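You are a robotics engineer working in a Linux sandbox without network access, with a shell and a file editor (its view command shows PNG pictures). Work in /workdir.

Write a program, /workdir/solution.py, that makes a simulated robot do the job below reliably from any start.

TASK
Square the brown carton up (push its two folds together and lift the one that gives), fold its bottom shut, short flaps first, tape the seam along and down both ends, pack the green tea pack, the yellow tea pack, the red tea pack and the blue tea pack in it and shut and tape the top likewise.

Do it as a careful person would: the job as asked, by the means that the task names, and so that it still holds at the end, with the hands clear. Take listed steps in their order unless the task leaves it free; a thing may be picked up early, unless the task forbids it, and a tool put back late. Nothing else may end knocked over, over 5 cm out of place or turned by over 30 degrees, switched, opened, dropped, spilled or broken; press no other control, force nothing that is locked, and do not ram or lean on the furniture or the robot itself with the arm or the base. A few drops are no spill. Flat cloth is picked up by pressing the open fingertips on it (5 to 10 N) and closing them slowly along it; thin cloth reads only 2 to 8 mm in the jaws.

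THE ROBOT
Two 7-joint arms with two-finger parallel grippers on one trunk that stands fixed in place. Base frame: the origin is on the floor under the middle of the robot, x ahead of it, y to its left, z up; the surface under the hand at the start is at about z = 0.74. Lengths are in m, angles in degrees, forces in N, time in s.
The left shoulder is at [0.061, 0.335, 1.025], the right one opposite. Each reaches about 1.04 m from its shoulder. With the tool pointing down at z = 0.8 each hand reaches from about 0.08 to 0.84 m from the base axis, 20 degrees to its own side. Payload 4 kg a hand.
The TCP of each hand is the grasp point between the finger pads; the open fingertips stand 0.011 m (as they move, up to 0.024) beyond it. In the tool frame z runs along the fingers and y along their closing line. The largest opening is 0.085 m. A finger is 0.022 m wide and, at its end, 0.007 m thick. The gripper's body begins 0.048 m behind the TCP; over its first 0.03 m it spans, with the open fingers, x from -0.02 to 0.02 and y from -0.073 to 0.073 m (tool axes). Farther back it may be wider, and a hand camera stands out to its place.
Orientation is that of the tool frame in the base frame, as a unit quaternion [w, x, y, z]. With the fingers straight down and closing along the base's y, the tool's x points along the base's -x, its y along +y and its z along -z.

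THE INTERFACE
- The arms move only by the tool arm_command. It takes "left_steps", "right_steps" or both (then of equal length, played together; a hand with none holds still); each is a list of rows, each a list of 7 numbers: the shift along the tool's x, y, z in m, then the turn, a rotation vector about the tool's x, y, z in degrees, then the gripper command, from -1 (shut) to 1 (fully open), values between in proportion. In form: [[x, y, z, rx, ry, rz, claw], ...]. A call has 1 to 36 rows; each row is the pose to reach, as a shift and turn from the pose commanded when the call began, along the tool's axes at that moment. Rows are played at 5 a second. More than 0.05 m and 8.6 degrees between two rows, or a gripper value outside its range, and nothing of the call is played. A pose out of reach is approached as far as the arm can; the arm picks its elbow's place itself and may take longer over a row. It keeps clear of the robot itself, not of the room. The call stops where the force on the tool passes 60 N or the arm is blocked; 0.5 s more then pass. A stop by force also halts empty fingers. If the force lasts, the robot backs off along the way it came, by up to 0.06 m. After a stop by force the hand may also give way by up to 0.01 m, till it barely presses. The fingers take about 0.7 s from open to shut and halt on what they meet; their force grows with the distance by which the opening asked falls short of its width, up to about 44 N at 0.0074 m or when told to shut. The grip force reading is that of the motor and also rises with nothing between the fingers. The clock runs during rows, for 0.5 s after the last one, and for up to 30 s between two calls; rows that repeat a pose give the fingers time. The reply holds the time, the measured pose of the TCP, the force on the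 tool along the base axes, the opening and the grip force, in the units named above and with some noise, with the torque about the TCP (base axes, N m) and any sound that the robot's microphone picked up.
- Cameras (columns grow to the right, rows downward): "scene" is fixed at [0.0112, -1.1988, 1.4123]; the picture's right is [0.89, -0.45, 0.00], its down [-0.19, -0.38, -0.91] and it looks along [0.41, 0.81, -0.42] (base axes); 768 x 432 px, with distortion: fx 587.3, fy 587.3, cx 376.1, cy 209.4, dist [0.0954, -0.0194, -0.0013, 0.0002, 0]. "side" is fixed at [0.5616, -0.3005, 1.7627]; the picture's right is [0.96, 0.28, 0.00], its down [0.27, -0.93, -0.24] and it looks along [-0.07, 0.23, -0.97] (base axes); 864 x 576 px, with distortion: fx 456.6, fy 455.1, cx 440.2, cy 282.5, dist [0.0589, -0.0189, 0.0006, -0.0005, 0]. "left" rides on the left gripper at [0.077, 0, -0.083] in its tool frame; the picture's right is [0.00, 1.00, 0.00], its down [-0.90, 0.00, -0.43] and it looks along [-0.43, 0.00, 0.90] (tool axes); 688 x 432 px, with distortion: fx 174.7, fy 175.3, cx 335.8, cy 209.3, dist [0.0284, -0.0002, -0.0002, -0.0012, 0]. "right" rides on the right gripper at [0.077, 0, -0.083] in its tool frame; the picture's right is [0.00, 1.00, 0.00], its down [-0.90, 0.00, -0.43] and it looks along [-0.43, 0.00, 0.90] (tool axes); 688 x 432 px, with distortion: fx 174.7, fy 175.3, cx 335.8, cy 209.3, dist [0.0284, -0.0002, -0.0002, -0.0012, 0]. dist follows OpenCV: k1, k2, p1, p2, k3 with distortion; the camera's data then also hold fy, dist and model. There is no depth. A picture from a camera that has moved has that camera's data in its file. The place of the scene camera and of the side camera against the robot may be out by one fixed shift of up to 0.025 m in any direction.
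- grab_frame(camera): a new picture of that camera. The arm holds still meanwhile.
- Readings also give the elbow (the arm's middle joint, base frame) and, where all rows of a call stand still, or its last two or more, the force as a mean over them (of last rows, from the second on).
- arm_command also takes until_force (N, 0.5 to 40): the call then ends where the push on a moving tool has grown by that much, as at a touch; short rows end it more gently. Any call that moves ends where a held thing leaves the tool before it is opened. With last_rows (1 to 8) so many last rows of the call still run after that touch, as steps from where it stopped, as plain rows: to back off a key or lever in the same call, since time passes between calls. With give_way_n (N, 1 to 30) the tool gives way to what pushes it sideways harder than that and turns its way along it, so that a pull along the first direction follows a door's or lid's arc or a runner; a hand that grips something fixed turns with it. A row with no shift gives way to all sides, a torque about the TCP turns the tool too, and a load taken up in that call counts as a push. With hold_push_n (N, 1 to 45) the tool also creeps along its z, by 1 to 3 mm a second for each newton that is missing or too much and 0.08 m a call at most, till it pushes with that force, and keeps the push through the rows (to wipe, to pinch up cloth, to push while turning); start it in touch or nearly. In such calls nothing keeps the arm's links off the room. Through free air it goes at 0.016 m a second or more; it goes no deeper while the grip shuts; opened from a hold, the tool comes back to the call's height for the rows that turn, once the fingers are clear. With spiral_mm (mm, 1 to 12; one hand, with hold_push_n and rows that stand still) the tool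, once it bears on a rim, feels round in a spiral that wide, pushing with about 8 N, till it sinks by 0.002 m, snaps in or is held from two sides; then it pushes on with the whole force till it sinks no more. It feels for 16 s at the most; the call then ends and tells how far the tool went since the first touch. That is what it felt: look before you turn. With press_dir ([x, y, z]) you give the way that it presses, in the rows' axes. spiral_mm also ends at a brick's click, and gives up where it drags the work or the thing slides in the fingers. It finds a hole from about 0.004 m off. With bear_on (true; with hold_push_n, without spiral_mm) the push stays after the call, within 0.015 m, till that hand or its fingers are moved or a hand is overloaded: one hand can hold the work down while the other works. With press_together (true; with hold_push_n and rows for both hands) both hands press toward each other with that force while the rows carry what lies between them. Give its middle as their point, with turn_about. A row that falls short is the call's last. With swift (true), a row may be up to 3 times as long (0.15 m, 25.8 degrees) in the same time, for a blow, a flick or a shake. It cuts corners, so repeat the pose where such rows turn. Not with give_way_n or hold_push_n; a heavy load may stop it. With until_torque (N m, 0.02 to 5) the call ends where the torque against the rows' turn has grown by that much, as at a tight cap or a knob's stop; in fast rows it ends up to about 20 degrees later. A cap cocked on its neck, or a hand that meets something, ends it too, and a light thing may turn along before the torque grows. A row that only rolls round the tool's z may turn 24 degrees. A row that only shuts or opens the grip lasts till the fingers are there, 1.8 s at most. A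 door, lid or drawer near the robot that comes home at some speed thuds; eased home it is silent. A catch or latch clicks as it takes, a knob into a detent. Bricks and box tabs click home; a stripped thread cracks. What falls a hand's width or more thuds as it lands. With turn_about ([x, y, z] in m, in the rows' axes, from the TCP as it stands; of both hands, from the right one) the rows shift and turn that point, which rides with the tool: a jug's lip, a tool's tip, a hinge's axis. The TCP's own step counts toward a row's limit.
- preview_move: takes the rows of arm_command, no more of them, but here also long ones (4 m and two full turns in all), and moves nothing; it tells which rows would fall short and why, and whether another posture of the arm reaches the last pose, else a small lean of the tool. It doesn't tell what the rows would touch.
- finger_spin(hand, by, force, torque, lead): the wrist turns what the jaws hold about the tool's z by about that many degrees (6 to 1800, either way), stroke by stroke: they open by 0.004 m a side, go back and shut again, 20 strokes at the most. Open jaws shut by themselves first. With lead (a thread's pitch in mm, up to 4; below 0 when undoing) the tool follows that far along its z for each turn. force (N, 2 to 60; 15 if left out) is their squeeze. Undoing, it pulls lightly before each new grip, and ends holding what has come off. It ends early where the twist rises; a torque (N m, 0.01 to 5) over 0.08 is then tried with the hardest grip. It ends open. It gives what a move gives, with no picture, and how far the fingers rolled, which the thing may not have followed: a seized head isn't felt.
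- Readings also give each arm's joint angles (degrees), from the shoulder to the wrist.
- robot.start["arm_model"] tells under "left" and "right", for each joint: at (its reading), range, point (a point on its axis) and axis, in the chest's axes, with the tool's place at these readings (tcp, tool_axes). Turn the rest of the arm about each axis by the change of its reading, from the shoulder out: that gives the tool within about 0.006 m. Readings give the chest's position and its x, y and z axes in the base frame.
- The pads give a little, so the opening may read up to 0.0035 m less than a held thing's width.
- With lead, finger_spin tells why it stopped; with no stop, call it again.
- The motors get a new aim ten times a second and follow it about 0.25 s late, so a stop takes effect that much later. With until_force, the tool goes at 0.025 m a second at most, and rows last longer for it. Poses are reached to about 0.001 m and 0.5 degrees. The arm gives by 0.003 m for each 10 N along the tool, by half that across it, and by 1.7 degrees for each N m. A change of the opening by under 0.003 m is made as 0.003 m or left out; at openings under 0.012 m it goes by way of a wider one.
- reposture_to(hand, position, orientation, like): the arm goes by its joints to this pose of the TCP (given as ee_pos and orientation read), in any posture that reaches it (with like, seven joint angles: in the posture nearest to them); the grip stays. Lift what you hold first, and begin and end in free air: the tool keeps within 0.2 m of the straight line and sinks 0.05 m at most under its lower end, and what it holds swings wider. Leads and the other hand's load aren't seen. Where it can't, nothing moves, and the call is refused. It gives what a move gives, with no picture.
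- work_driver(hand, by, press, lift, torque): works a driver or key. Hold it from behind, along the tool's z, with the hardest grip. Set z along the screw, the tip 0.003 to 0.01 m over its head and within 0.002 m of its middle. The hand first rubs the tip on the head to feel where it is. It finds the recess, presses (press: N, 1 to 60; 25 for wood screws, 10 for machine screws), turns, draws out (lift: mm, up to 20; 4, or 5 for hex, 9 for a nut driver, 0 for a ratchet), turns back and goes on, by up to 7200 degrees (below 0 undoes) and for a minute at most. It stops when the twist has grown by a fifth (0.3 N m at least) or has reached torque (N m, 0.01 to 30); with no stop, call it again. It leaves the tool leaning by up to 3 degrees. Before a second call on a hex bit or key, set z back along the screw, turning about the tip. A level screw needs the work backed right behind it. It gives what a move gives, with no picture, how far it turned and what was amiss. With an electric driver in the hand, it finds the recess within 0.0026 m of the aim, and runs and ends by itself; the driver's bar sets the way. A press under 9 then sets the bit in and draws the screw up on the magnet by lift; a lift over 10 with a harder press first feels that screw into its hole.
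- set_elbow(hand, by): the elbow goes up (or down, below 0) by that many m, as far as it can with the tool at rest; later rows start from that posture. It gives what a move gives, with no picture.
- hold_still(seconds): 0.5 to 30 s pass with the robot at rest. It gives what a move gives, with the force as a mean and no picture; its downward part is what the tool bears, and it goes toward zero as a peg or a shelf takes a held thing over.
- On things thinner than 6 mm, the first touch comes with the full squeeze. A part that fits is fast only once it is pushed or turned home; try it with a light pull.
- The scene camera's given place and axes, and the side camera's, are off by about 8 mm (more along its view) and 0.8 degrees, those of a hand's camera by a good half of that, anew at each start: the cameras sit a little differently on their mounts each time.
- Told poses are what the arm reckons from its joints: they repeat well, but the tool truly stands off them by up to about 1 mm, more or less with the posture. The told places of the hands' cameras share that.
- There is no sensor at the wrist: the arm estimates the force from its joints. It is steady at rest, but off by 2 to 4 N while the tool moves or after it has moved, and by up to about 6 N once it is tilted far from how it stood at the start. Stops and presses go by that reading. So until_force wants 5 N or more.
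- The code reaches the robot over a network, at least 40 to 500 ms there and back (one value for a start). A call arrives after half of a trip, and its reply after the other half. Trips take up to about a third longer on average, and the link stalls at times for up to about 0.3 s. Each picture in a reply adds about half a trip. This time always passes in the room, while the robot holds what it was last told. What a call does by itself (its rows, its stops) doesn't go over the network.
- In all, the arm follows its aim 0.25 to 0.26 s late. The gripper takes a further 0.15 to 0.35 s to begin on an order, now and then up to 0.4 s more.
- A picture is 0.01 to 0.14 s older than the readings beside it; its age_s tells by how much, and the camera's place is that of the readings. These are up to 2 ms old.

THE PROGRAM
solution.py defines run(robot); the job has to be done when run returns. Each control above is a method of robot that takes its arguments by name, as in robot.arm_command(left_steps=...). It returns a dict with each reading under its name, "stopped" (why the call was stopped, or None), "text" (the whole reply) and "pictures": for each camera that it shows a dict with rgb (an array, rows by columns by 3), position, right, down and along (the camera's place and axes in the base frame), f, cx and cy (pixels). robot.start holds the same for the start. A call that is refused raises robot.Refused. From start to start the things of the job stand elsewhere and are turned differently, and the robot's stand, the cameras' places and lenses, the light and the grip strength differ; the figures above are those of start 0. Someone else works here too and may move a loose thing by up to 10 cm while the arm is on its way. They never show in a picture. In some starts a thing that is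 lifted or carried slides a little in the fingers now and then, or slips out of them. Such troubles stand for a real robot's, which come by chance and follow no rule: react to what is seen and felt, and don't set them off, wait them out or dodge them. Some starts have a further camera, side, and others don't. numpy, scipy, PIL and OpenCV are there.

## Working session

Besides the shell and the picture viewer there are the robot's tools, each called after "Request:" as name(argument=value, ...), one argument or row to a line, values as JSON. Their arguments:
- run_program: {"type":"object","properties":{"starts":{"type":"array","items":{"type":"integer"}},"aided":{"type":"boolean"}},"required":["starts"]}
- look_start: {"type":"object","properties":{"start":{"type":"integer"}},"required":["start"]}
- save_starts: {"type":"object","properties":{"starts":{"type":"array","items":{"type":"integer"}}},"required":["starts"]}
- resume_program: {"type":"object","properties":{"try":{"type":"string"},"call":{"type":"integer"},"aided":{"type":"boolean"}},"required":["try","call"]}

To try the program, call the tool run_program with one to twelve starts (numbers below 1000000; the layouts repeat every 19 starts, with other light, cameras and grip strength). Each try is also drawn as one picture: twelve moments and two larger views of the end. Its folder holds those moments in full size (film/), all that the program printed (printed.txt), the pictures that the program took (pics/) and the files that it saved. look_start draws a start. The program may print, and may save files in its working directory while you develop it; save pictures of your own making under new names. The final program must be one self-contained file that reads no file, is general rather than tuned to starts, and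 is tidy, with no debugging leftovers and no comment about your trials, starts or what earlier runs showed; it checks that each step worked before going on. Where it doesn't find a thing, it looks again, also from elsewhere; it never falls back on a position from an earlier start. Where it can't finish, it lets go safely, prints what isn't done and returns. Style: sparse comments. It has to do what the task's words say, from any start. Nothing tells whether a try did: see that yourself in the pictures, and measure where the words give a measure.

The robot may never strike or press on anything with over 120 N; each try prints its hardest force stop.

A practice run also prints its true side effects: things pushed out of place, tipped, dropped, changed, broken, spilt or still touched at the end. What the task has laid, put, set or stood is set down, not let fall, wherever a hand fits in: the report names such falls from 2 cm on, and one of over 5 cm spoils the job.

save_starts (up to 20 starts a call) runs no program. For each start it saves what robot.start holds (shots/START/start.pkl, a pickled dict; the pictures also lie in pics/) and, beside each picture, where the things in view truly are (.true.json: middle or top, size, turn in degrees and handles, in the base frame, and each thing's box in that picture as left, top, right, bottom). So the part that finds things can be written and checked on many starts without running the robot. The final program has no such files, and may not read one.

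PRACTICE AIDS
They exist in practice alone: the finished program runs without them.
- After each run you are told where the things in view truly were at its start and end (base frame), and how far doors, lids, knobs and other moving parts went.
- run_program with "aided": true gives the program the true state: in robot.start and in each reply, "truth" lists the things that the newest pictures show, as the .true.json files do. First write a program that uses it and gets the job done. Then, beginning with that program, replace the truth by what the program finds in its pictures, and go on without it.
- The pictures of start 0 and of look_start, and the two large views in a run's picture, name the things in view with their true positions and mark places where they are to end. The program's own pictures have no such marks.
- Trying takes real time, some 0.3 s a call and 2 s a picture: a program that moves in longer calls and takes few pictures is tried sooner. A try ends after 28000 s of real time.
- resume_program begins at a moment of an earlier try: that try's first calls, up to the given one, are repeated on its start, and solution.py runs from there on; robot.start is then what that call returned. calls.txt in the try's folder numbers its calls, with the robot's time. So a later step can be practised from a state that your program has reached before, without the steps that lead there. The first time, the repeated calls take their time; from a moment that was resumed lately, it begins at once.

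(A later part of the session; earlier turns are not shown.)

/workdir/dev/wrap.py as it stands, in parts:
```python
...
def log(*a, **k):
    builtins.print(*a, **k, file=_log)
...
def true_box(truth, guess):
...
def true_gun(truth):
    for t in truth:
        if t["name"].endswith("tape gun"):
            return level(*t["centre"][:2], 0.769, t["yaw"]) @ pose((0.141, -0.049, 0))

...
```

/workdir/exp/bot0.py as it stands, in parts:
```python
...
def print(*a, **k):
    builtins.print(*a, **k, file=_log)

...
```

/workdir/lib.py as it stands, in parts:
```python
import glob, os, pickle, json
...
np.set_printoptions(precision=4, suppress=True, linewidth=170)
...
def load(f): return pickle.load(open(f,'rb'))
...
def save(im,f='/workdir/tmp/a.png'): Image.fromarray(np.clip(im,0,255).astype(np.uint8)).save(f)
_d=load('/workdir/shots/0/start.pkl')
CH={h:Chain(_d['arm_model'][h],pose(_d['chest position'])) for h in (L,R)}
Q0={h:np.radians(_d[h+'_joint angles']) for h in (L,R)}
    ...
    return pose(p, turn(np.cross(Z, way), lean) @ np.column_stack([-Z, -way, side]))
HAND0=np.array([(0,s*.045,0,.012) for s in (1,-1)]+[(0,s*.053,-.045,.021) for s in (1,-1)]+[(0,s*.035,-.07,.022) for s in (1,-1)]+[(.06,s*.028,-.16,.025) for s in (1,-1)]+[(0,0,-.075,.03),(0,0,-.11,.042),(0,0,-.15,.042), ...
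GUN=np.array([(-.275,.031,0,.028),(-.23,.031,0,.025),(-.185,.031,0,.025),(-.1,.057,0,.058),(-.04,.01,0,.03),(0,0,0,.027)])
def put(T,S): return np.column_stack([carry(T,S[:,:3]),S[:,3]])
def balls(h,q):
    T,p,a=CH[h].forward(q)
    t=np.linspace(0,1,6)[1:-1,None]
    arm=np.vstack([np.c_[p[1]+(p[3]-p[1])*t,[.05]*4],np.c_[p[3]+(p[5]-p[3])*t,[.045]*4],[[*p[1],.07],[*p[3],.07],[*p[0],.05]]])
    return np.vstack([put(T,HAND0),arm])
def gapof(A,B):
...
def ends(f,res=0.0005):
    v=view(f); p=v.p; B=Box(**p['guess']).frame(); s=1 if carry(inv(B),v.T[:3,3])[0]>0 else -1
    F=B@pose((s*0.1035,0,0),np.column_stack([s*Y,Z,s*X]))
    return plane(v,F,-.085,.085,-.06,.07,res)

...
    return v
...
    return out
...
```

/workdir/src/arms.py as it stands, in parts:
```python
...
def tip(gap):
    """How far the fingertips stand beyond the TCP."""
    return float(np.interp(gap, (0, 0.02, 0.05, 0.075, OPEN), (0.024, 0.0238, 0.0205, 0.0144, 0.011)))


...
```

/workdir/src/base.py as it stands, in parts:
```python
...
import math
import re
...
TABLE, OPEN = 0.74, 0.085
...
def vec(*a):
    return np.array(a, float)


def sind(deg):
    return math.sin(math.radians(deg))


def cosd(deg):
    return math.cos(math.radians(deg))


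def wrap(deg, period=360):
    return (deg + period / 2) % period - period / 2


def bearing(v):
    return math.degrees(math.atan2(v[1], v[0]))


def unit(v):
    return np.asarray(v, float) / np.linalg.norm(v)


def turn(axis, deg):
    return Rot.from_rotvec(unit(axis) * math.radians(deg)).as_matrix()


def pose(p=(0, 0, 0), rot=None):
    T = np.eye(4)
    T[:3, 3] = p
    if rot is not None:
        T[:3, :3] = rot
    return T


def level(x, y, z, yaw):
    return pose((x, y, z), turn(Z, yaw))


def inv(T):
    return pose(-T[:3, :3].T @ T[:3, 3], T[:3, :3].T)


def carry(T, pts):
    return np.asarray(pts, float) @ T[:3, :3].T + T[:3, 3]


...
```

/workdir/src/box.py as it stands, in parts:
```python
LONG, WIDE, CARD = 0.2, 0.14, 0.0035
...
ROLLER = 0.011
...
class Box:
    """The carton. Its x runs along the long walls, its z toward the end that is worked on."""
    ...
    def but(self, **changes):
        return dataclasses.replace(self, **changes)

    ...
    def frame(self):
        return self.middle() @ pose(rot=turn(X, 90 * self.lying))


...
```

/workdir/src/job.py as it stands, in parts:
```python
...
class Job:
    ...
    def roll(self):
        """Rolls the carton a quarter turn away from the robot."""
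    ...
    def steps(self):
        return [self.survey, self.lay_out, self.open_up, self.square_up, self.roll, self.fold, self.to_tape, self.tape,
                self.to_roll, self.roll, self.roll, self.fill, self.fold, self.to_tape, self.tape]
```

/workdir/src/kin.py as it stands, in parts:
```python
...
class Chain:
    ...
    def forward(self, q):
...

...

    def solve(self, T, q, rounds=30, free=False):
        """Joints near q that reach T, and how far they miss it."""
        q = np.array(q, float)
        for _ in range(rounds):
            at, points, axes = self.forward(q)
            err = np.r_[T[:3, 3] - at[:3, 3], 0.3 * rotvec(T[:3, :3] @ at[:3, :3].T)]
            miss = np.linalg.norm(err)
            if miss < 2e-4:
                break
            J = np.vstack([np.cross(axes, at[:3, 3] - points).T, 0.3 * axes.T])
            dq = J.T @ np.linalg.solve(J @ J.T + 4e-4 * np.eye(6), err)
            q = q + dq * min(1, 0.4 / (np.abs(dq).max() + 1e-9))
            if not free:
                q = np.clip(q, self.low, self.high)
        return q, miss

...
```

View /workdir/tmp/a.png

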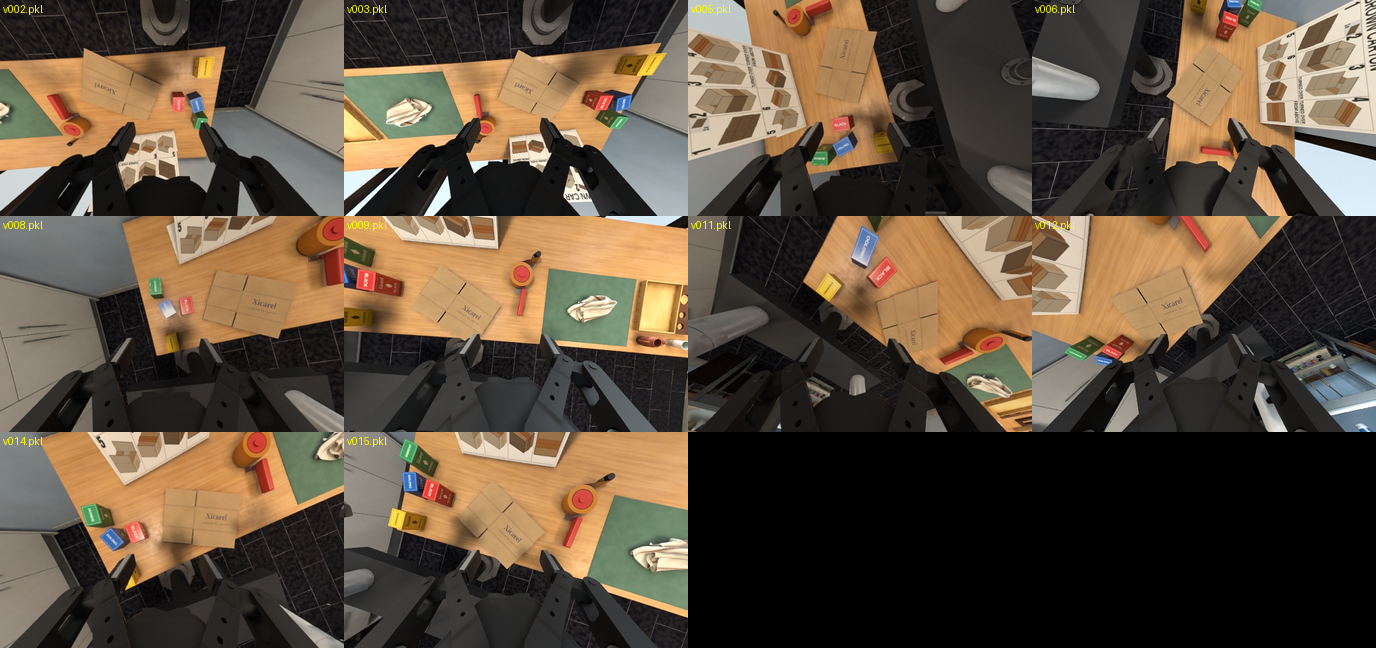

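```bash
cd /workdir && rm -f tmp/a.png && cp src/cam.py old_src/cam_dist.py && cat > src/cam.py <<'E'


class View:
    """One picture, freed of its distortion, with its camera."""

    BINS = 12

    def __init__(self, pic, hand, arms=np.zeros((0, 4))):
        self.K = np.array([[pic["f"], 0, pic["cx"]], [0, pic.get("fy", pic["f"]), pic["cy"]], [0, 0, 1]])
        rgb = np.asarray(pic["rgb"], np.uint8)
        self.size = np.array(rgb.shape[1::-1])
        maps = cv2.initUndistortRectifyMap(self.K, vec(*pic.get("dist", [0] * 5)), None, self.K, self.size, cv2.CV_32F)
        self.rgb = cv2.remap(rgb, *maps, cv2.INTER_CUBIC, borderMode=cv2.BORDER_REPLICATE)
        self.valid = cv2.remap(np.ones(rgb.shape[:2], np.float32), *maps, cv2.INTER_LINEAR)
        axes = np.column_stack([pic["right"], pic["down"], pic["along"]])
        self.T = pose(pic["position"], Rot.from_matrix(axes).as_matrix())
        self.hand, self.arms, self.maps = hand, arms, {}

    def matrix(self):
        return self.K @ inv(self.T)[:3]

    def pixels(self, pts):
        q = carry(self.matrix(), pts)
        return np.where(q[..., 2:] > 0.01, q[..., :2] / np.maximum(q[..., 2:], 0.01), -99)

    def sample(self, pts, image=None):
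        return pick(self.rgb if image is None else image, *np.moveaxis(self.pixels(pts), -1, 0))

    def shows(self, pts):
        """Which points are in the picture and not behind an arm."""
        rays, balls = pts - self.T[:3, 3], self.arms[:, :3] - self.T[:3, 3]
        far = np.linalg.norm(rays, axis=-1, keepdims=True)
        along = (rays / far) @ balls.T
        hidden = (along > 0) & (along < far) & ((balls ** 2).sum(1) - along ** 2 < self.arms[:, 3] ** 2)
        return (self.sample(pts, self.valid) > 0.99) & ~hidden.any(-1)

    def edges(self, slack):
        """How much each pixel looks like an edge, for each direction, stacked into one tall picture."""
        if slack not in self.maps:
            if slack:
                self.maps[slack] = cv2.dilate(self.edges(0), cv2.getStructuringElement(cv2.MORPH_ELLIPSE, (2 * slack + 1,) * 2))
                return self.maps[slack]
            light = np.log(cv2.GaussianBlur(self.rgb.astype(np.float32), (0, 0), 0.6) + 14)
            tint = cv2.GaussianBlur(light - light.mean(2, keepdims=True), (0, 0), 0.7)
            layers = np.dstack([light.mean(2), 1.5 * tint])
            gx, gy = (cv2.Scharr(layers, -1, i, 1 - i) / 32 for i in (1, 0))
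            xx, xy, yy = (gx * gx).sum(2), (gx * gy).sum(2), (gy * gy).sum(2)
            power = xx + yy + 1e-9
            peak = np.sqrt(power / (0.5 * power + 0.5 * cv2.dilate(power, np.ones((5, 5))) + 0.02 ** 2)) ** 3
            planes = []
            for a in np.arange(self.BINS) * 180 / self.BINS:
                share = (xx * sind(a) ** 2 - xy * sind(2 * a) + yy * cosd(a) ** 2) / power
                planes.append(peak * np.maximum(1 - 4 * (1 - share), 0))
            self.maps[0] = np.vstack(planes)
        return self.maps[slack]

    def hue(self, name):
        """How well each pixel has that colour."""
        if name not in self.maps:
            h, s, v = cv2.split(cv2.cvtColor(cv2.GaussianBlur(self.rgb.astype(np.float32), (0, 0), 0.8) + 2, cv2.COLOR_RGB2HSV))
            middle, spread, pale = HUES[name]
            self.maps[name] = (np.clip(3 - 2 * np.abs(wrap(h - middle)) / spread, 0, 1)
                               * np.clip((s - pale) / 0.1, 0, 1) * np.clip((v - 10) / 10, 0, 1))
        return self.maps[name]


def pick(image, u, v):
    u2, v2 = (np.atleast_2d(np.asarray(a, np.float32)) for a in (u, v))
    if not u2.size:
        return np.zeros(np.shape(u) + image.shape[2:])
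    return cv2.remap(image, u2, v2, cv2.INTER_LINEAR).reshape(np.shape(u) + image.shape[2:])
E
cat > src/shapes.py <<'E'


HUES = {"green": (135, 35, 0.3), "yellow": (50, 9, 0.45), "red": (0, 14, 0.35), "blue": (220, 22, 0.4),
        "brown": (32, 16, 0.15), "orange": (32, 10, 0.55)}


class Prism:
    """A convex solid about its middle, with points along its edges and on its faces."""

    def __init__(self, outline, height, hue):
        n = len(outline)
        low, high = (np.column_stack([outline, np.full(n, z * height / 2)]) for z in (-1, 1))
        normals = np.array([unit(np.cross(low[i] - low[i - 1], Z)) for i in range(n)] + [-Z, Z])
        self.planes = np.column_stack([normals, -(normals * np.vstack([low, low[0], high[0]])).sum(1)])
        rows = []
        for i in range(n):
            for a, b, faces, rounded in ((low[i - 1], low[i], (i, n), 0), (high[i - 1], high[i], (i, n + 1), 0),
                                         (low[i], high[i], (i, (i + 1) % n), n > 8)):
                count = round(np.linalg.norm(b - a) / 0.0075)
                rows += [(*(a + (b - a) * (k + 0.5) / count), *unit(b - a), *faces, rounded) for k in range(count)]
        if hue:
            for face, ring in enumerate([np.array([low[i - 1], low[i], high[i], high[i - 1]]) for i in range(n)] + [low, high]):
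                if np.linalg.norm(np.diff(ring, axis=0), axis=1).min() > 0.005:
                    spots = np.vstack([ring, (ring + np.roll(ring, 1, 0)) / 2])[::1 + 2 * (n > 8)]
                    rows += [(*(0.3 * ring.mean(0) + 0.7 * p), 0, 0, 0, face, face, 0) for p in spots]
        rows = np.array(rows)
        self.points, self.ways, self.faces, self.rounded = rows[:, :3], rows[:, 3:6], rows[:, 6:8].astype(int), rows[:, 8] > 0
        self.corners, self.hue = np.vstack([low, high]), hue

    def facing(self, eye):
        front = (self.planes @ np.append(eye, 1) > 0)[self.faces]
        return front.any(1) & ~(front.all(1) & self.rounded)

    def hides(self, eye, pts):
        start = pts @ self.planes[:, :3].T + self.planes[:, 3] + 0.0003
        rate = (eye - pts) @ self.planes[:, :3].T + 1e-12
        t = -start / rate
        return np.where(rate < 0, t, 0).max(1) < np.where(rate > 0, t, 1).min(1)


@functools.cache
def block(x, y, z, hue=None):
    return Prism(np.array([(-x, -y), (x, -y), (x, y), (-x, y)]) / 2, z, hue)


@functools.cache
def drum(radius, height, hue=None):
    return Prism([(radius * cosd(a), radius * sind(a)) for a in range(0, 360, 15 if radius > 0.02 else 30)], height, hue)


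def box_solids(box):
    solids, F = [], box.frame()
    along, out = vec(cosd(box.wall), sind(box.wall), 0), vec(sind(box.wall), -cosd(box.wall), 0)
    for i, angle in enumerate(box.flaps):
        k, s = i // 2, (-1, 1)[i % 2]
        middle = s * (WIDE * along + CARD * Y if k else LONG * X + CARD * out) / 2
        W = F @ level(*middle, bearing(s * (Y if k else out)))
        solids.append((block(CARD, (WIDE, LONG)[k], 2 * HINGE[k], "brown"), W))
        for end, a in ((W, angle), (W @ pose(rot=np.diag((1, -1, -1))), 90 * box.sealed)):
            solids.append((block(CARD, (WIDE, LONG)[k] - SLOT[k], FLAP[k], "brown"),
                           end @ pose(HINGE[k] * Z, turn(Y, -a)) @ pose(FLAP[k] / 2 * Z)))
    return solids


def gun_solids(T):
    return [(shape, T @ pose(p)) for shape, p in (
        (block(0.13, 0.022, 0.05, "red"), (-0.23, 0.031, 0)),
        (drum(0.052, 0.048), (-0.1, 0.057, 0)),
        (drum(0.035, 0.002, "red"), (-0.1, 0.057, 0.025)),
        (drum(ROLLER, 0.05), (0, 0, 0)))]


def seen(view, solids, others=()):
    """Of each solid, which of its points the view shows."""
    eye = view.T[:3, 3]
    shown = np.concatenate([shape.facing(carry(inv(T), eye)) for shape, T in solids])
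    pts = np.vstack([carry(T, shape.points) for shape, T in solids])
    shown[shown] = view.shows(pts[shown])
    for shape, T in (*solids, *others):
        shown[shown] = ~shape.hides(carry(inv(T), eye), carry(inv(T), pts[shown]))
    return shown
E
sed -i 's/^import math$/import functools\nimport math/' src/base.py
sed -i 's/^HINGE, FLAP = .*/HINGE, FLAP, SLOT = (0.047, 0.0505), (0.07, 0.072), (0.006, 0.006)/' src/box.py
python3 - <<'E'
s=open('lib.py').read()
s=s.replace("for _f in ['base','kin','cam']:\n    exec(open(f'/workdir/src/{_f}.py').read())","for _f in ['base','kin','arms','box','cam','shapes','fit','eyes','room','see']:\n    if os.path.exists(f'/workdir/src/{_f}.py'): exec(compile(open(f'/workdir/src/{_f}.py').read(),f'/workdir/src/{_f}.py','exec'))")
s=s.replace("exec(open('/workdir/src/box.py').read())\n","").replace("p=load(f); v=View(p); B=","v=view(f); p=v.p; B=").replace("HAND=np","HAND0=np").replace("put(T,HAND)","put(T,HAND0)")
s+='''
_w=open('/workdir/dev/wrap.py').read()
exec(_w[_w.index('def true_box'):_w.index('class Spy')]); exec(_w[_w.index('def true_gun'):_w.index('class Aided')])
def view(f,n=None):
    if n is not None: f=glob.glob(f'/workdir/runs/0*{f}*/v{n:03d}.pkl')[0]
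    p=load(f); v=View(p,p['cam'],np.vstack([CH[h].balls(p['joints'][h],p['gaps'][h],p['hands'][h]) for h in (L,R)]))
    m=os.path.dirname(f)+'/mount.pkl'
    v.T=v.T@(load(m)[p['cam']] if os.path.exists(m) else p['mount']); v.p=p; v.name=f[-20:-4]
    return v
def overlay(v,solids,size=(440,330),others=(),im=None):
    pts=np.vstack([carry(T,s.points) for s,T in solids]); e=np.vstack([s.ways for s,T in solids]).any(1)
    px=v.pixels(pts[seen(v,solids,others)&e])
    if not len(px): return cv2.resize(v.rgb,size)
    lo,hi=px.min(0)-10,px.max(0)+10; k=min(np.array(size)/(hi-lo)); o=np.array(size)/2-k*(lo+hi)/2
    out=cv2.warpAffine(np.uint8(255*(v.rgb/255)**.75) if im is None else im,np.array([[k,0,o[0]],[0,k,o[1]]]),size,flags=cv2.INTER_CUBIC)
    for q in px*k+o: cv2.circle(out,tuple(np.round(q).astype(int)),1,(0,255,255),-1)
    cv2.putText(out,v.name,(2,10),0,.35,(255,255,0))
    return out
def sheet(ims,cols):
    ims=list(ims); ims+=[ims[0]*0]*(-len(ims)%cols)
    save(np.vstack([np.hstack(ims[i:i+cols]) for i in range(0,len(ims),cols)]))
'''
open('lib.py','w').write(s)
s=open('src/kin.py').read()
s=s.replace("    def solve(self",'''    def balls(self, q, gap=OPEN, tool=None):
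        """The hand and the arm as balls: rows of x, y, z and radius."""
        T, points, _ = self.forward(q)
        fingers = [(0, s * y, z, r) for s in (1, -1) for y, z, r in (
            (gap / 2 + 0.005, tip(gap) - 0.008, 0.016), (gap / 2 + 0.01, tip(gap) - 0.03, 0.02),
            (gap / 4 + 0.033, -0.04, 0.025), (0.03, -0.06, 0.026))]
        hand = np.array(fingers + [(0, 0, -0.08, 0.036)] + [(0, 0, z, 0.045) for z in np.arange(-0.12, -0.32, -0.045)])
        hand[:, :3] = carry(T if tool is None else tool, hand[:, :3])
        links = np.vstack([np.linspace(points[i], points[i + 2], 7) for i in (1, 3)])
        return np.vstack([hand, np.column_stack([links, np.full(len(links), 0.055)])])

    def solve(self''')
open('src/kin.py','w').write(s)
E
./py - <<'E'
from lib import *
ims=[]
for d,n in (('43_start9',89),('43_start14',89),('43_start9',15),('43_start18',112)):
    v=view(d,n)
    G=true_gun(v.p['truth']+sum([view(d,k).p['truth'] for k in (89,9,15)],[]))
    ims.append(overlay(v,gun_solids(G),(620,400)))
sheet(ims,2)
E
```

```text
Traceback (most recent call last):
  File "<stdin>", line 4, in <module>
  File "/workdir/lib.py", line 66, in view
    if n is not None: f=glob.glob(f'/workdir/runs/0*{f}*/v{n:03d}.pkl')[0]
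                        ~~~~~~~~~~~~~~~~~~~~~~~~~~~~~~~~~~~~~~~~~~~~~~~^^^
IndexError: list index out of range
```

View /workdir/tmp/a.png

```text
The path /workdir/tmp/a.png does not exist. Please provide a valid path.
```

```bash
cd /workdir && cat >> lib.py <<'E'
def views(d,step=None):
    fs=sorted(glob.glob(f'/workdir/runs/0*{d}/v*.pkl'))
    return [view(f) for f in fs if step is None or load(f)['step'].split()[0] in str(step).split(',')]
E
cat > tmp/g.py <<'E'
from lib import *
ims=[]
for d,st,k in (('43_start9',7,2),('43_start14',7,2),('43_start9',0,9),('43_start14',7,4)):
    V=views(d,st); G=true_gun(sum([v.p['truth'] for v in [V[k]]+V],[]))
    ims.append(overlay(V[k],gun_solids(G),(620,400)))
sheet(ims,2)
E
./py tmp/g.py
```

```text
(no output)
```

View /workdir/tmp/a.png

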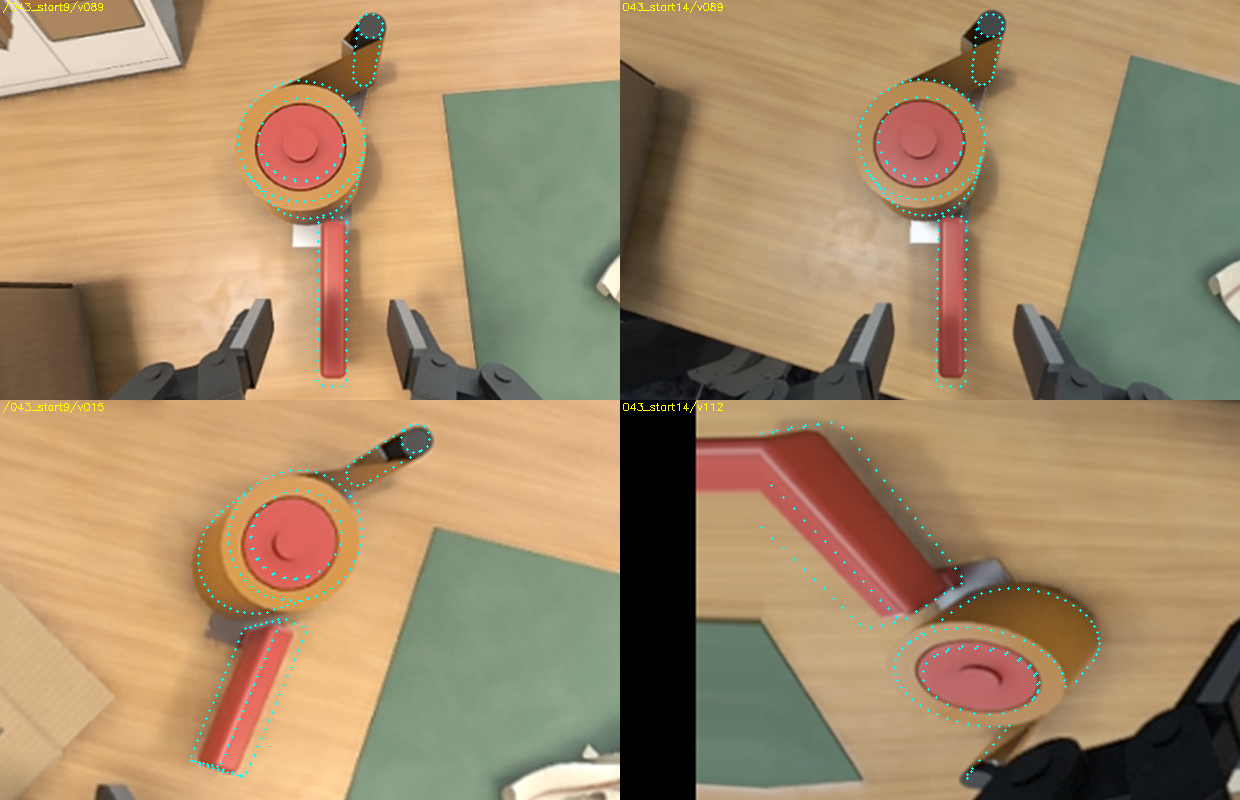

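```bash
cd /workdir && rm -f tmp/a.png && cat > src/fit.py <<'E'


class Match:
    """What some views show of a set of solids, ready to score many moves of it at once."""

    def __init__(self, views, solids, others=(), most=4000):
        pts = np.vstack([carry(T, shape.points) for shape, T in solids])
        pts = np.column_stack([pts, np.ones(len(pts))]).astype(np.float32)
        ways = np.vstack([shape.ways @ T[:3, :3].T for shape, T in solids]).astype(np.float32)
        hues = np.concatenate([np.where(shape.ways.any(1), "", shape.hue or "") for shape, _ in solids])
        shown = np.array([seen(view, solids, others) for view in views])
        self.count = int((shown & (hues == "")).sum())
        shown &= np.random.default_rng(0).random(shown.shape) * shown.sum() < most
        self.lines = [(view, pts[k].T, ways[k].T) for view, k in zip(views, shown & (hues == "")) if k.any()]
        self.faces = [(view, pts[k].T, hue) for hue in set(hues) - {""}
                      for view, k in zip(views, shown & (hues == hue)) if k.any()]

    def edges(self, moves, slack):
        found = [np.zeros((len(moves), 5))]
        for view, pts, ways in self.lines:
            M = (view.matrix() @ moves).astype(np.float32)
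            q, d = M @ pts, M[:, :, :3] @ ways
            u, v = q[:, 0] / q[:, 2], q[:, 1] / q[:, 2]
            slope = np.arctan2(d[:, 1] - v * d[:, 2], d[:, 0] - u * d[:, 2])
            plane = np.rint(slope * (View.BINS / math.pi)).astype(np.int32) % View.BINS
            found.append(pick(view.edges(slack), u, v + plane * view.size[1]) * (v > 0) * (v < view.size[1] - 1))
        return np.hstack(found).mean(1)

    def colour(self, moves):
        found = [np.zeros((len(moves), 1))]
        for view, pts, hue in self.faces:
            q = (view.matrix() @ moves).astype(np.float32) @ pts
            found.append(pick(view.hue(hue), q[:, 0] / q[:, 2], q[:, 1] / q[:, 2]))
        return np.hstack(found).mean(1)

    def score(self, moves=np.eye(4)[None], slack=0):
        parts = np.array_split(moves, len(moves) // 500 + 1)
        return np.concatenate([self.edges(m, slack) * (0.3 + 0.7 * self.colour(m)) for m in parts])


def moves_about(F, steps):
    """Moves in the base frame, from rows of shifts and rotation vectors in the frame F."""
    moves = np.tile(np.eye(4), (len(steps), 1, 1))
    moves[:, :3, :3], moves[:, :3, 3] = Rot.from_rotvec(steps[:, 3:], degrees=True).as_matrix(), steps[:, :3]
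    return F @ moves @ inv(F)


def lattice(reach, step):
    counts = np.ceil(np.asarray(reach) / step - 1e-6)
    axes = [np.arange(-n, n + 1) * s for n, s in zip(counts, step)]
    return np.stack(np.meshgrid(*axes, indexing="ij"), -1).reshape(-1, len(axes))


def moved(M, solids):
    return [(shape, M @ T) for shape, T in solids]


def search(views, solids, F, reach, others=(), tries=4):
    """The move, within `reach` along and about the axes of F, that fits the solids best, and its score."""
    radius = max(np.linalg.norm(carry(inv(F) @ T, shape.corners), axis=1).max() for shape, T in solids)
    size = np.clip(0.022 * min(math.dist(v.T[:3, 3], F[:3, 3]) for v in views), 0.003, 0.008)
    step = np.repeat((size, math.degrees(size / (0.8 * radius))), 3)
    grid, around = lattice(reach, step), lattice(step * (vec(*reach) > 0), step)

    def climb(match, at, stages):
        for slack, scale in stages:
            near = at + scale * around
            scores = match.score(moves_about(F, near), slack)
            at = near[scores.argmax()]
        return scores.max(), at

    scores = Match(views, solids, others, 300).score(moves_about(F, grid), 3)
    match, peaks = Match(views, solids, others, 900), []
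    for _ in range(tries):
        at = grid[scores.argmax()]
        scores[(np.abs(grid - at) < 1.5 * step).all(1)] = 0
        peaks.append(climb(match, at, ((2, 0.6), (1, 0.4), (1, 0.3), (0, 0.2), (0, 0.2))))
    first = moves_about(F, max(peaks, key=lambda p: p[0])[1][None])[0]
    F = first @ F
    score, at = climb(Match(views, moved(first, solids), others), np.zeros(6), [(0, s) for s in (0.2, 0.1, 0.1, 0.05, 0.03)])
    return moves_about(F, at[None])[0] @ first, score
E
cat > tmp/b.py <<'E'
from lib import *
import time,sys,itertools
def groups(V):
    out=[]
    for v in V:
        n=int(v.name[-3:])
        if out and n==int(out[-1][-1].name[-3:])+1: out[-1].append(v)
        else: out.append([v])
    return out
if __name__=='__main__':
  rng=np.random.default_rng(1)
  for d in sys.argv[1:]:
    print(d)
    for g in groups(views(d)[10:]):
        t=true_box(sum([v.p['truth'] for v in g],[]),Box(**g[0].p['guess']))
        if t is None or t.off[1]>5: continue
        b=t.but(x=t.x+rng.uniform(-.012,.012),y=t.y+rng.uniform(-.012,.012),yaw=t.yaw+rng.uniform(-4,4))
        t0=time.time(); M,s=search(g,box_solids(b),b.middle(),(.025,.025,0,0,0,10)); E=inv(t.middle())@M@b.middle()
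        m=Match(g,box_solids(t))
        print(' ',g[0].name[-3:],g[0].p['step'][:9].ljust(9),len(g),'n%4d true %.2f fit %.2f col %.2f err %5.1f %5.1f %5.1f  %.1fs'%(m.count,m.score()[0],s,m.colour(np.eye(4)[None])[0],*1000*E[:2,3],bearing(E[:,0]),time.time()-t0))
E
./py tmp/b.py 43_start14 43_start9
```

```text
43_start14
  017 1 lay_out 2 n 828 true 0.29 fit 0.31 col 0.99 err  -0.3  -1.5  -0.0  0.4s
  024 2 open_up 2 n 483 true 0.27 fit 0.28 col 0.98 err  -0.5  -0.5  -0.0  0.4s
  027 2 open_up 2 n 434 true 0.29 fit 0.31 col 0.98 err   0.0  -1.0   0.2  0.3s
  035 3 square_ 2 n 746 true 0.25 fit 0.31 col 0.99 err   0.8  -1.8  -0.4  0.4s
  047 4 roll    2 n 847 true 0.25 fit 0.29 col 0.99 err  -0.9  -2.2   0.7  0.4s
  055 5 fold    2 n1323 true 0.23 fit 0.26 col 0.99 err  -0.8  -1.4   0.1  0.4s
  073 6 to_tape 2 n 777 true 0.40 fit 0.41 col 0.96 err   0.1  -0.4   0.2  0.4s
  081 7 tape    2 n 806 true 0.30 fit 0.32 col 0.93 err   0.0  -0.7  -0.1  0.4s
  089 7 tape    1 n 107 true 0.20 fit 0.32 col 0.91 err  -0.8  -3.0   0.2  0.2s
  111 7 tape    2 n 747 true 0.26 fit 0.27 col 0.98 err   0.4  -0.6  -0.1  0.3s
  114 8 to_roll 2 n 720 true 0.31 fit 0.36 col 0.98 err   0.6  -1.1  -0.2  0.3s
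  126 9 roll    2 n 912 true 0.31 fit 0.32 col 0.99 err  -1.0   0.5   0.3  0.4s
  134 10 roll   2 n 669 true 0.28 fit 0.30 col 0.98 err  -0.7  -1.5   0.1  0.4s
  148 11 fill   1 n  11 true 0.10 fit 0.10 col 0.00 err   0.6  -3.1  -0.3  0.2s
  154 11 fill   1 n 661 true 0.17 fit 0.22 col 0.78 err   1.0  -1.4   0.2  0.2s
  166 11 fill   1 n 131 true 0.25 fit 0.37 col 0.89 err  -2.7   0.5  -0.1  0.2s
  172 11 fill   1 n 662 true 0.19 fit 0.21 col 0.79 err  -0.8  -1.0  -0.2  0.2s
  182 11 fill   1 n 193 true 0.27 fit 0.46 col 0.94 err  22.2 -11.3  -5.0  0.2s
  186 11 fill   1 n 151 true 0.25 fit 0.33 col 0.93 err  -8.2 -10.1  -6.0  0.2s
  192 11 fill   1 n 662 true 0.17 fit 0.21 col 0.70 err   1.4  -1.2   0.5  0.2s
  206 11 fill   1 n   0 true 0.00 fit 0.00 col 0.00 err -37.0 -52.7 -19.4  0.0s
  219 11 fill   1 n 124 true 0.22 fit 0.30 col 0.91 err   0.8  -1.5  -1.3  0.2s
  225 11 fill   1 n 663 true 0.18 fit 0.22 col 0.66 err   0.3  -0.9   0.2  0.2s
  235 12 fold   2 n1022 true 0.19 fit 0.20 col 0.78 err   0.2  -0.4   0.2  0.4s
  253 13 to_tap 2 n 597 true 0.42 fit 0.45 col 0.90 err   0.9  -0.4   0.3  0.4s
  261 14 tape   2 n 597 true 0.34 fit 0.37 col 0.88 err   2.1  -0.4   0.2  0.4s
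  267 14 tape   1 n  87 true 0.39 fit 0.49 col 0.83 err   1.0  -1.0   0.4  0.2s
43_start9
  017 1 lay_out 2 n 817 true 0.27 fit 0.29 col 0.99 err  -0.1  -2.1   0.1  0.3s
  024 2 open_up 2 n 489 true 0.23 fit 0.26 col 0.98 err   0.3  -1.7   0.0  0.2s
  027 2 open_up 2 n 435 true 0.27 fit 0.31 col 0.98 err   0.9  -0.4  -0.2  0.2s
  036 3 square_ 2 n 738 true 0.29 fit 0.31 col 0.99 err   0.5  -2.1  -0.4  0.2s
  048 4 roll    2 n 851 true 0.24 fit 0.30 col 0.99 err  -0.7  -2.3  -0.2  0.2s
  057 5 fold    2 n1323 true 0.26 fit 0.27 col 0.99 err  -0.4  -0.3   0.0  0.3s
  073 6 to_tape 2 n 784 true 0.36 fit 0.40 col 0.95 err   1.4   0.4  -0.2  0.2s
  081 7 tape    2 n 792 true 0.31 fit 0.33 col 0.92 err  -0.7   0.1   0.2  0.2s
  089 7 tape    1 n 100 true 0.20 fit 0.23 col 0.67 err  -0.7  -2.3  -0.6  0.1s
  111 7 tape    2 n 701 true 0.25 fit 0.27 col 0.98 err   0.4   0.4  -0.7  0.2s
  116 8 to_roll 2 n 714 true 0.31 fit 0.32 col 0.98 err   0.5   0.1  -0.8  0.2s
  126 9 roll    2 n 908 true 0.24 fit 0.29 col 0.99 err  -1.1   1.7  -0.2  0.2s
  137 10 roll   2 n 668 true 0.28 fit 0.32 col 0.98 err  -0.7   1.9  -0.0  0.2s
  149 11 fill   1 n   0 true 0.00 fit 0.00 col 0.00 err -57.3 -48.7 -18.7  0.0s
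  162 11 fill   1 n  85 true 0.19 fit 0.33 col 0.86 err  -5.2  10.2   8.2  0.1s
  168 11 fill   1 n 655 true 0.19 fit 0.21 col 0.79 err  -1.6  -1.6  -0.4  0.1s
```

```bash
cd /workdir && cat > tmp/o.py <<'E'
from lib import *
ims=[]
for n in (17,36,48,56,81,114,154,235,261):
    v=view('43_start14',n); t=true_box(v.p['truth'],Box(**v.p['guess']))
    ims.append(overlay(v,box_solids(t)))
sheet(ims,3)
E
./py tmp/o.py
```

```text
(no output)
```

View /workdir/tmp/a.png

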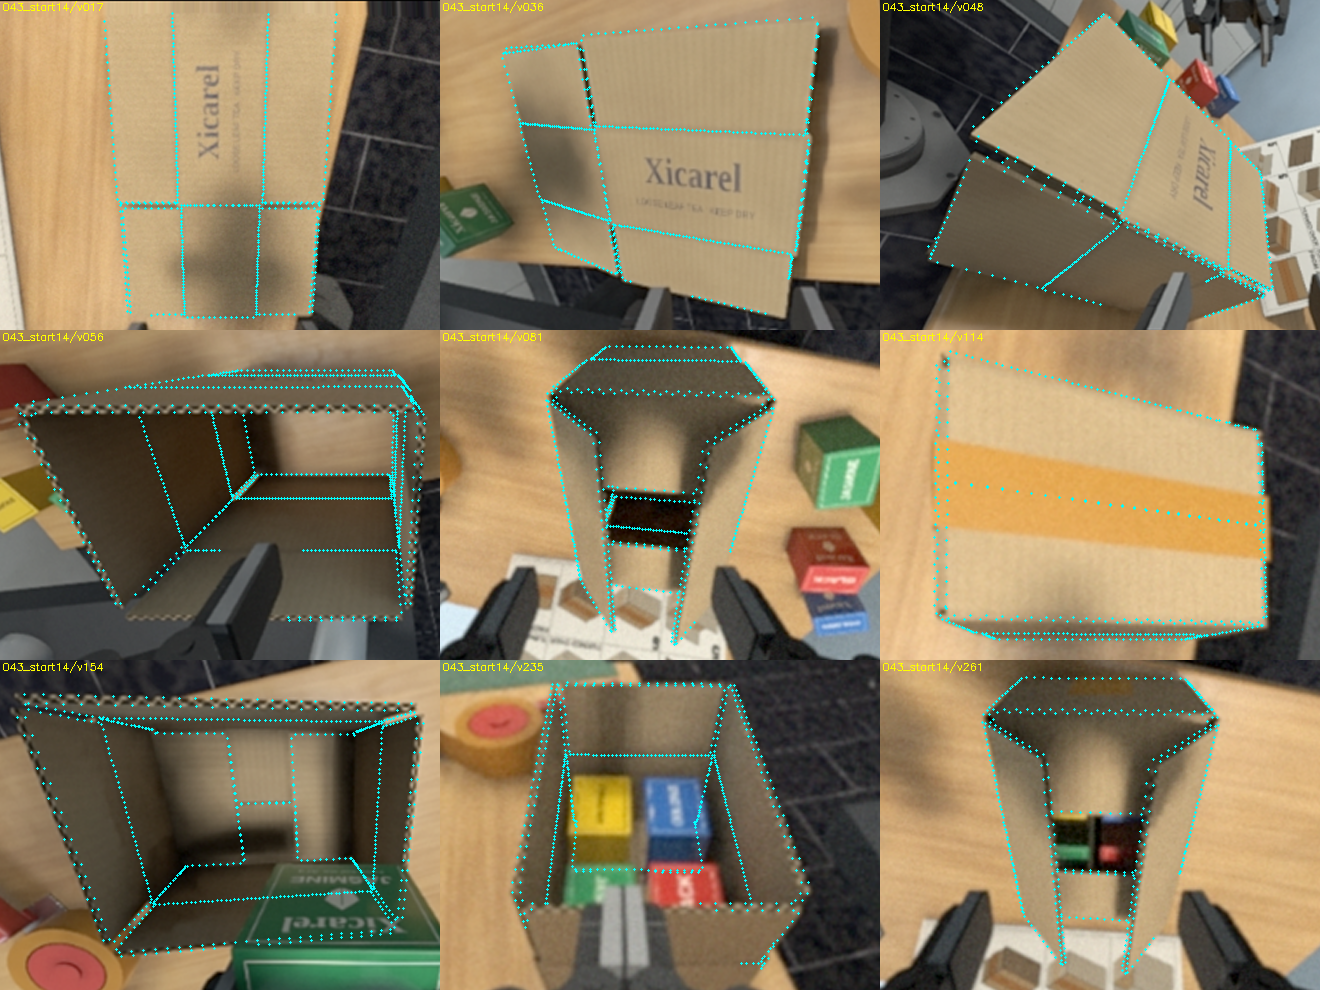

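```bash
cd /workdir && rm -f tmp/a.png && python3 - <<'E'
s=open('src/shapes.py').read()
s=s.replace("self.planes[:, 3] + 0.0003","self.planes[:, 3] - 0.0002")
s=s.replace("""    for shape, T in (*solids, *others):
        shown[shown] = ~shape.hides(carry(inv(T), eye), carry(inv(T), pts[shown]))
""","""    owner = np.repeat(np.arange(len(solids)), [len(shape.points) for shape, _ in solids])
    for i, (shape, T) in enumerate((*solids, *others)):
        k = shown & (owner != i)
        shown[k] = ~shape.hides(carry(inv(T), eye), carry(inv(T), pts[k]))
""")
open('src/shapes.py','w').write(s)
E
cat > tmp/d.py <<'E'
import lib
from lib import *
from tmp.b import groups
# box
S=[]
for d in ('43_start14','43_start9'):
    for g in groups(views(d)[10:]):
        t=true_box(sum([v.p['truth'] for v in g],[]),Box(**g[0].p['guess']))
        if len(g)==2 and t is not None and t.off[1]<2: S.append((g,t))
near=lattice((.002,.002,0,0,0,0),np.full(6,.0005))
def tot():
    r=[Match(g,box_solids(t)).score(moves_about(t.middle(),near)) for g,t in S]
    e=np.array([near[x.argmax(),:2] for x in r])*1000
    return '%.4f'%np.mean([x.max() for x in r]),e.mean(0).round(1),np.sqrt((e**2).mean(0)).round(1)
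for f in ((.07,.072),(.068,.072),(.07,.07),(.068,.07),(.069,.071),(.072,.072)):
    lib.FLAP=f; print('flap',f,*tot())
lib.FLAP=(.07,.072)
for f in ((.002,.006),(.004,.006),(.008,.006),(.006,0),(.006,.002),(.006,.004)):
    lib.SLOT=f; print('slot',f,*tot())
# gun
G=[]
for d in ('43_start14','43_start9','43_start18'):
    V=views(d,0)+views(d,7)[2:3]; G.append((V,true_gun(sum([v.p['truth'] for v in V],[]))))
P=dict(hl=.125,hw=.022,hh=.034,hx=-.2275,hy=.031,hz=0,r=.052,rh=.048,rx=-.1,ry=.057,rz=0,ur=.036,uz=.025,kr=.014,kz=.028,oh=.05,ox=0,oy=0,orr=.011)
def gs(T,hl,hw,hh,hx,hy,hz,r,rh,rx,ry,rz,ur,uz,kr,kz,oh,ox,oy,orr):
    return [(s,T@pose(p)) for s,p in ((block(hl,hw,hh),(hx,hy,hz)),(drum(r,rh),(rx,ry,rz)),(drum(ur,.0005),(rx,ry,uz)),(drum(orr,oh),(ox,oy,0)))]
def sc(P): return np.mean([Match(V,gs(T,**P)).edges(np.eye(4)[None],0)[0] for V,T in G])
best=sc(P)
for st in (.002,.001,.001,.0005):
    for k in P:
        for s in (1,-1):
            while (v:=sc(Q:={**P,k:round(P[k]+s*st,5)}))>best: best,P=v,Q
    print(best,P) if st<.001 else 0
E
time ./py tmp/d.py
```

```text
flap (0.07, 0.072) 0.3928 [ 0.1 -0.1] [0.8 0.8]
flap (0.068, 0.072) 0.3778 [ 0.  -0.2] [0.8 1. ]
flap (0.07, 0.07) 0.3596 [ 0.1 -0.3] [0.9 1. ]
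flap (0.068, 0.07) 0.3420 [ 0.1 -0.3] [0.9 1. ]
flap (0.069, 0.071) 0.3705 [ 0.1 -0.4] [0.8 0.9]
flap (0.072, 0.072) 0.4046 [ 0.1 -0.1] [0.8 0.9]
slot (0.002, 0.006) 0.3807 [ 0.2 -0.1] [0.9 1. ]
slot (0.004, 0.006) 0.3879 [ 0.  -0.1] [0.8 0.9]
slot (0.008, 0.006) 0.3833 [ 0.1 -0.1] [0.8 0.8]
slot (0.006, 0) 0.3538 [-0.3 -0.2] [1.4 0.9]
slot (0.006, 0.002) 0.3676 [ 0.3 -0.1] [1.1 0.9]
slot (0.006, 0.004) 0.3890 [ 0.2 -0.2] [0.9 0.9]
0.5096937111133258 {'hl': 0.128, 'hw': 0.0195, 'hh': 0.028, 'hx': -0.229, 'hy': 0.03, 'hz': 0, 'r': 0.054, 'rh': 0.046, 'rx': -0.105, 'ry': 0.0585, 'rz': 0.001, 'ur': 0.0375, 'uz': 0.0245, 'kr': 0.014, 'kz': 0.028, 'oh': 0.051, 'ox': 0, 'oy': -0.001, 'orr': 0.012}
real	0m18.191s
user	0m15.887s
sys	0m2.632s
```

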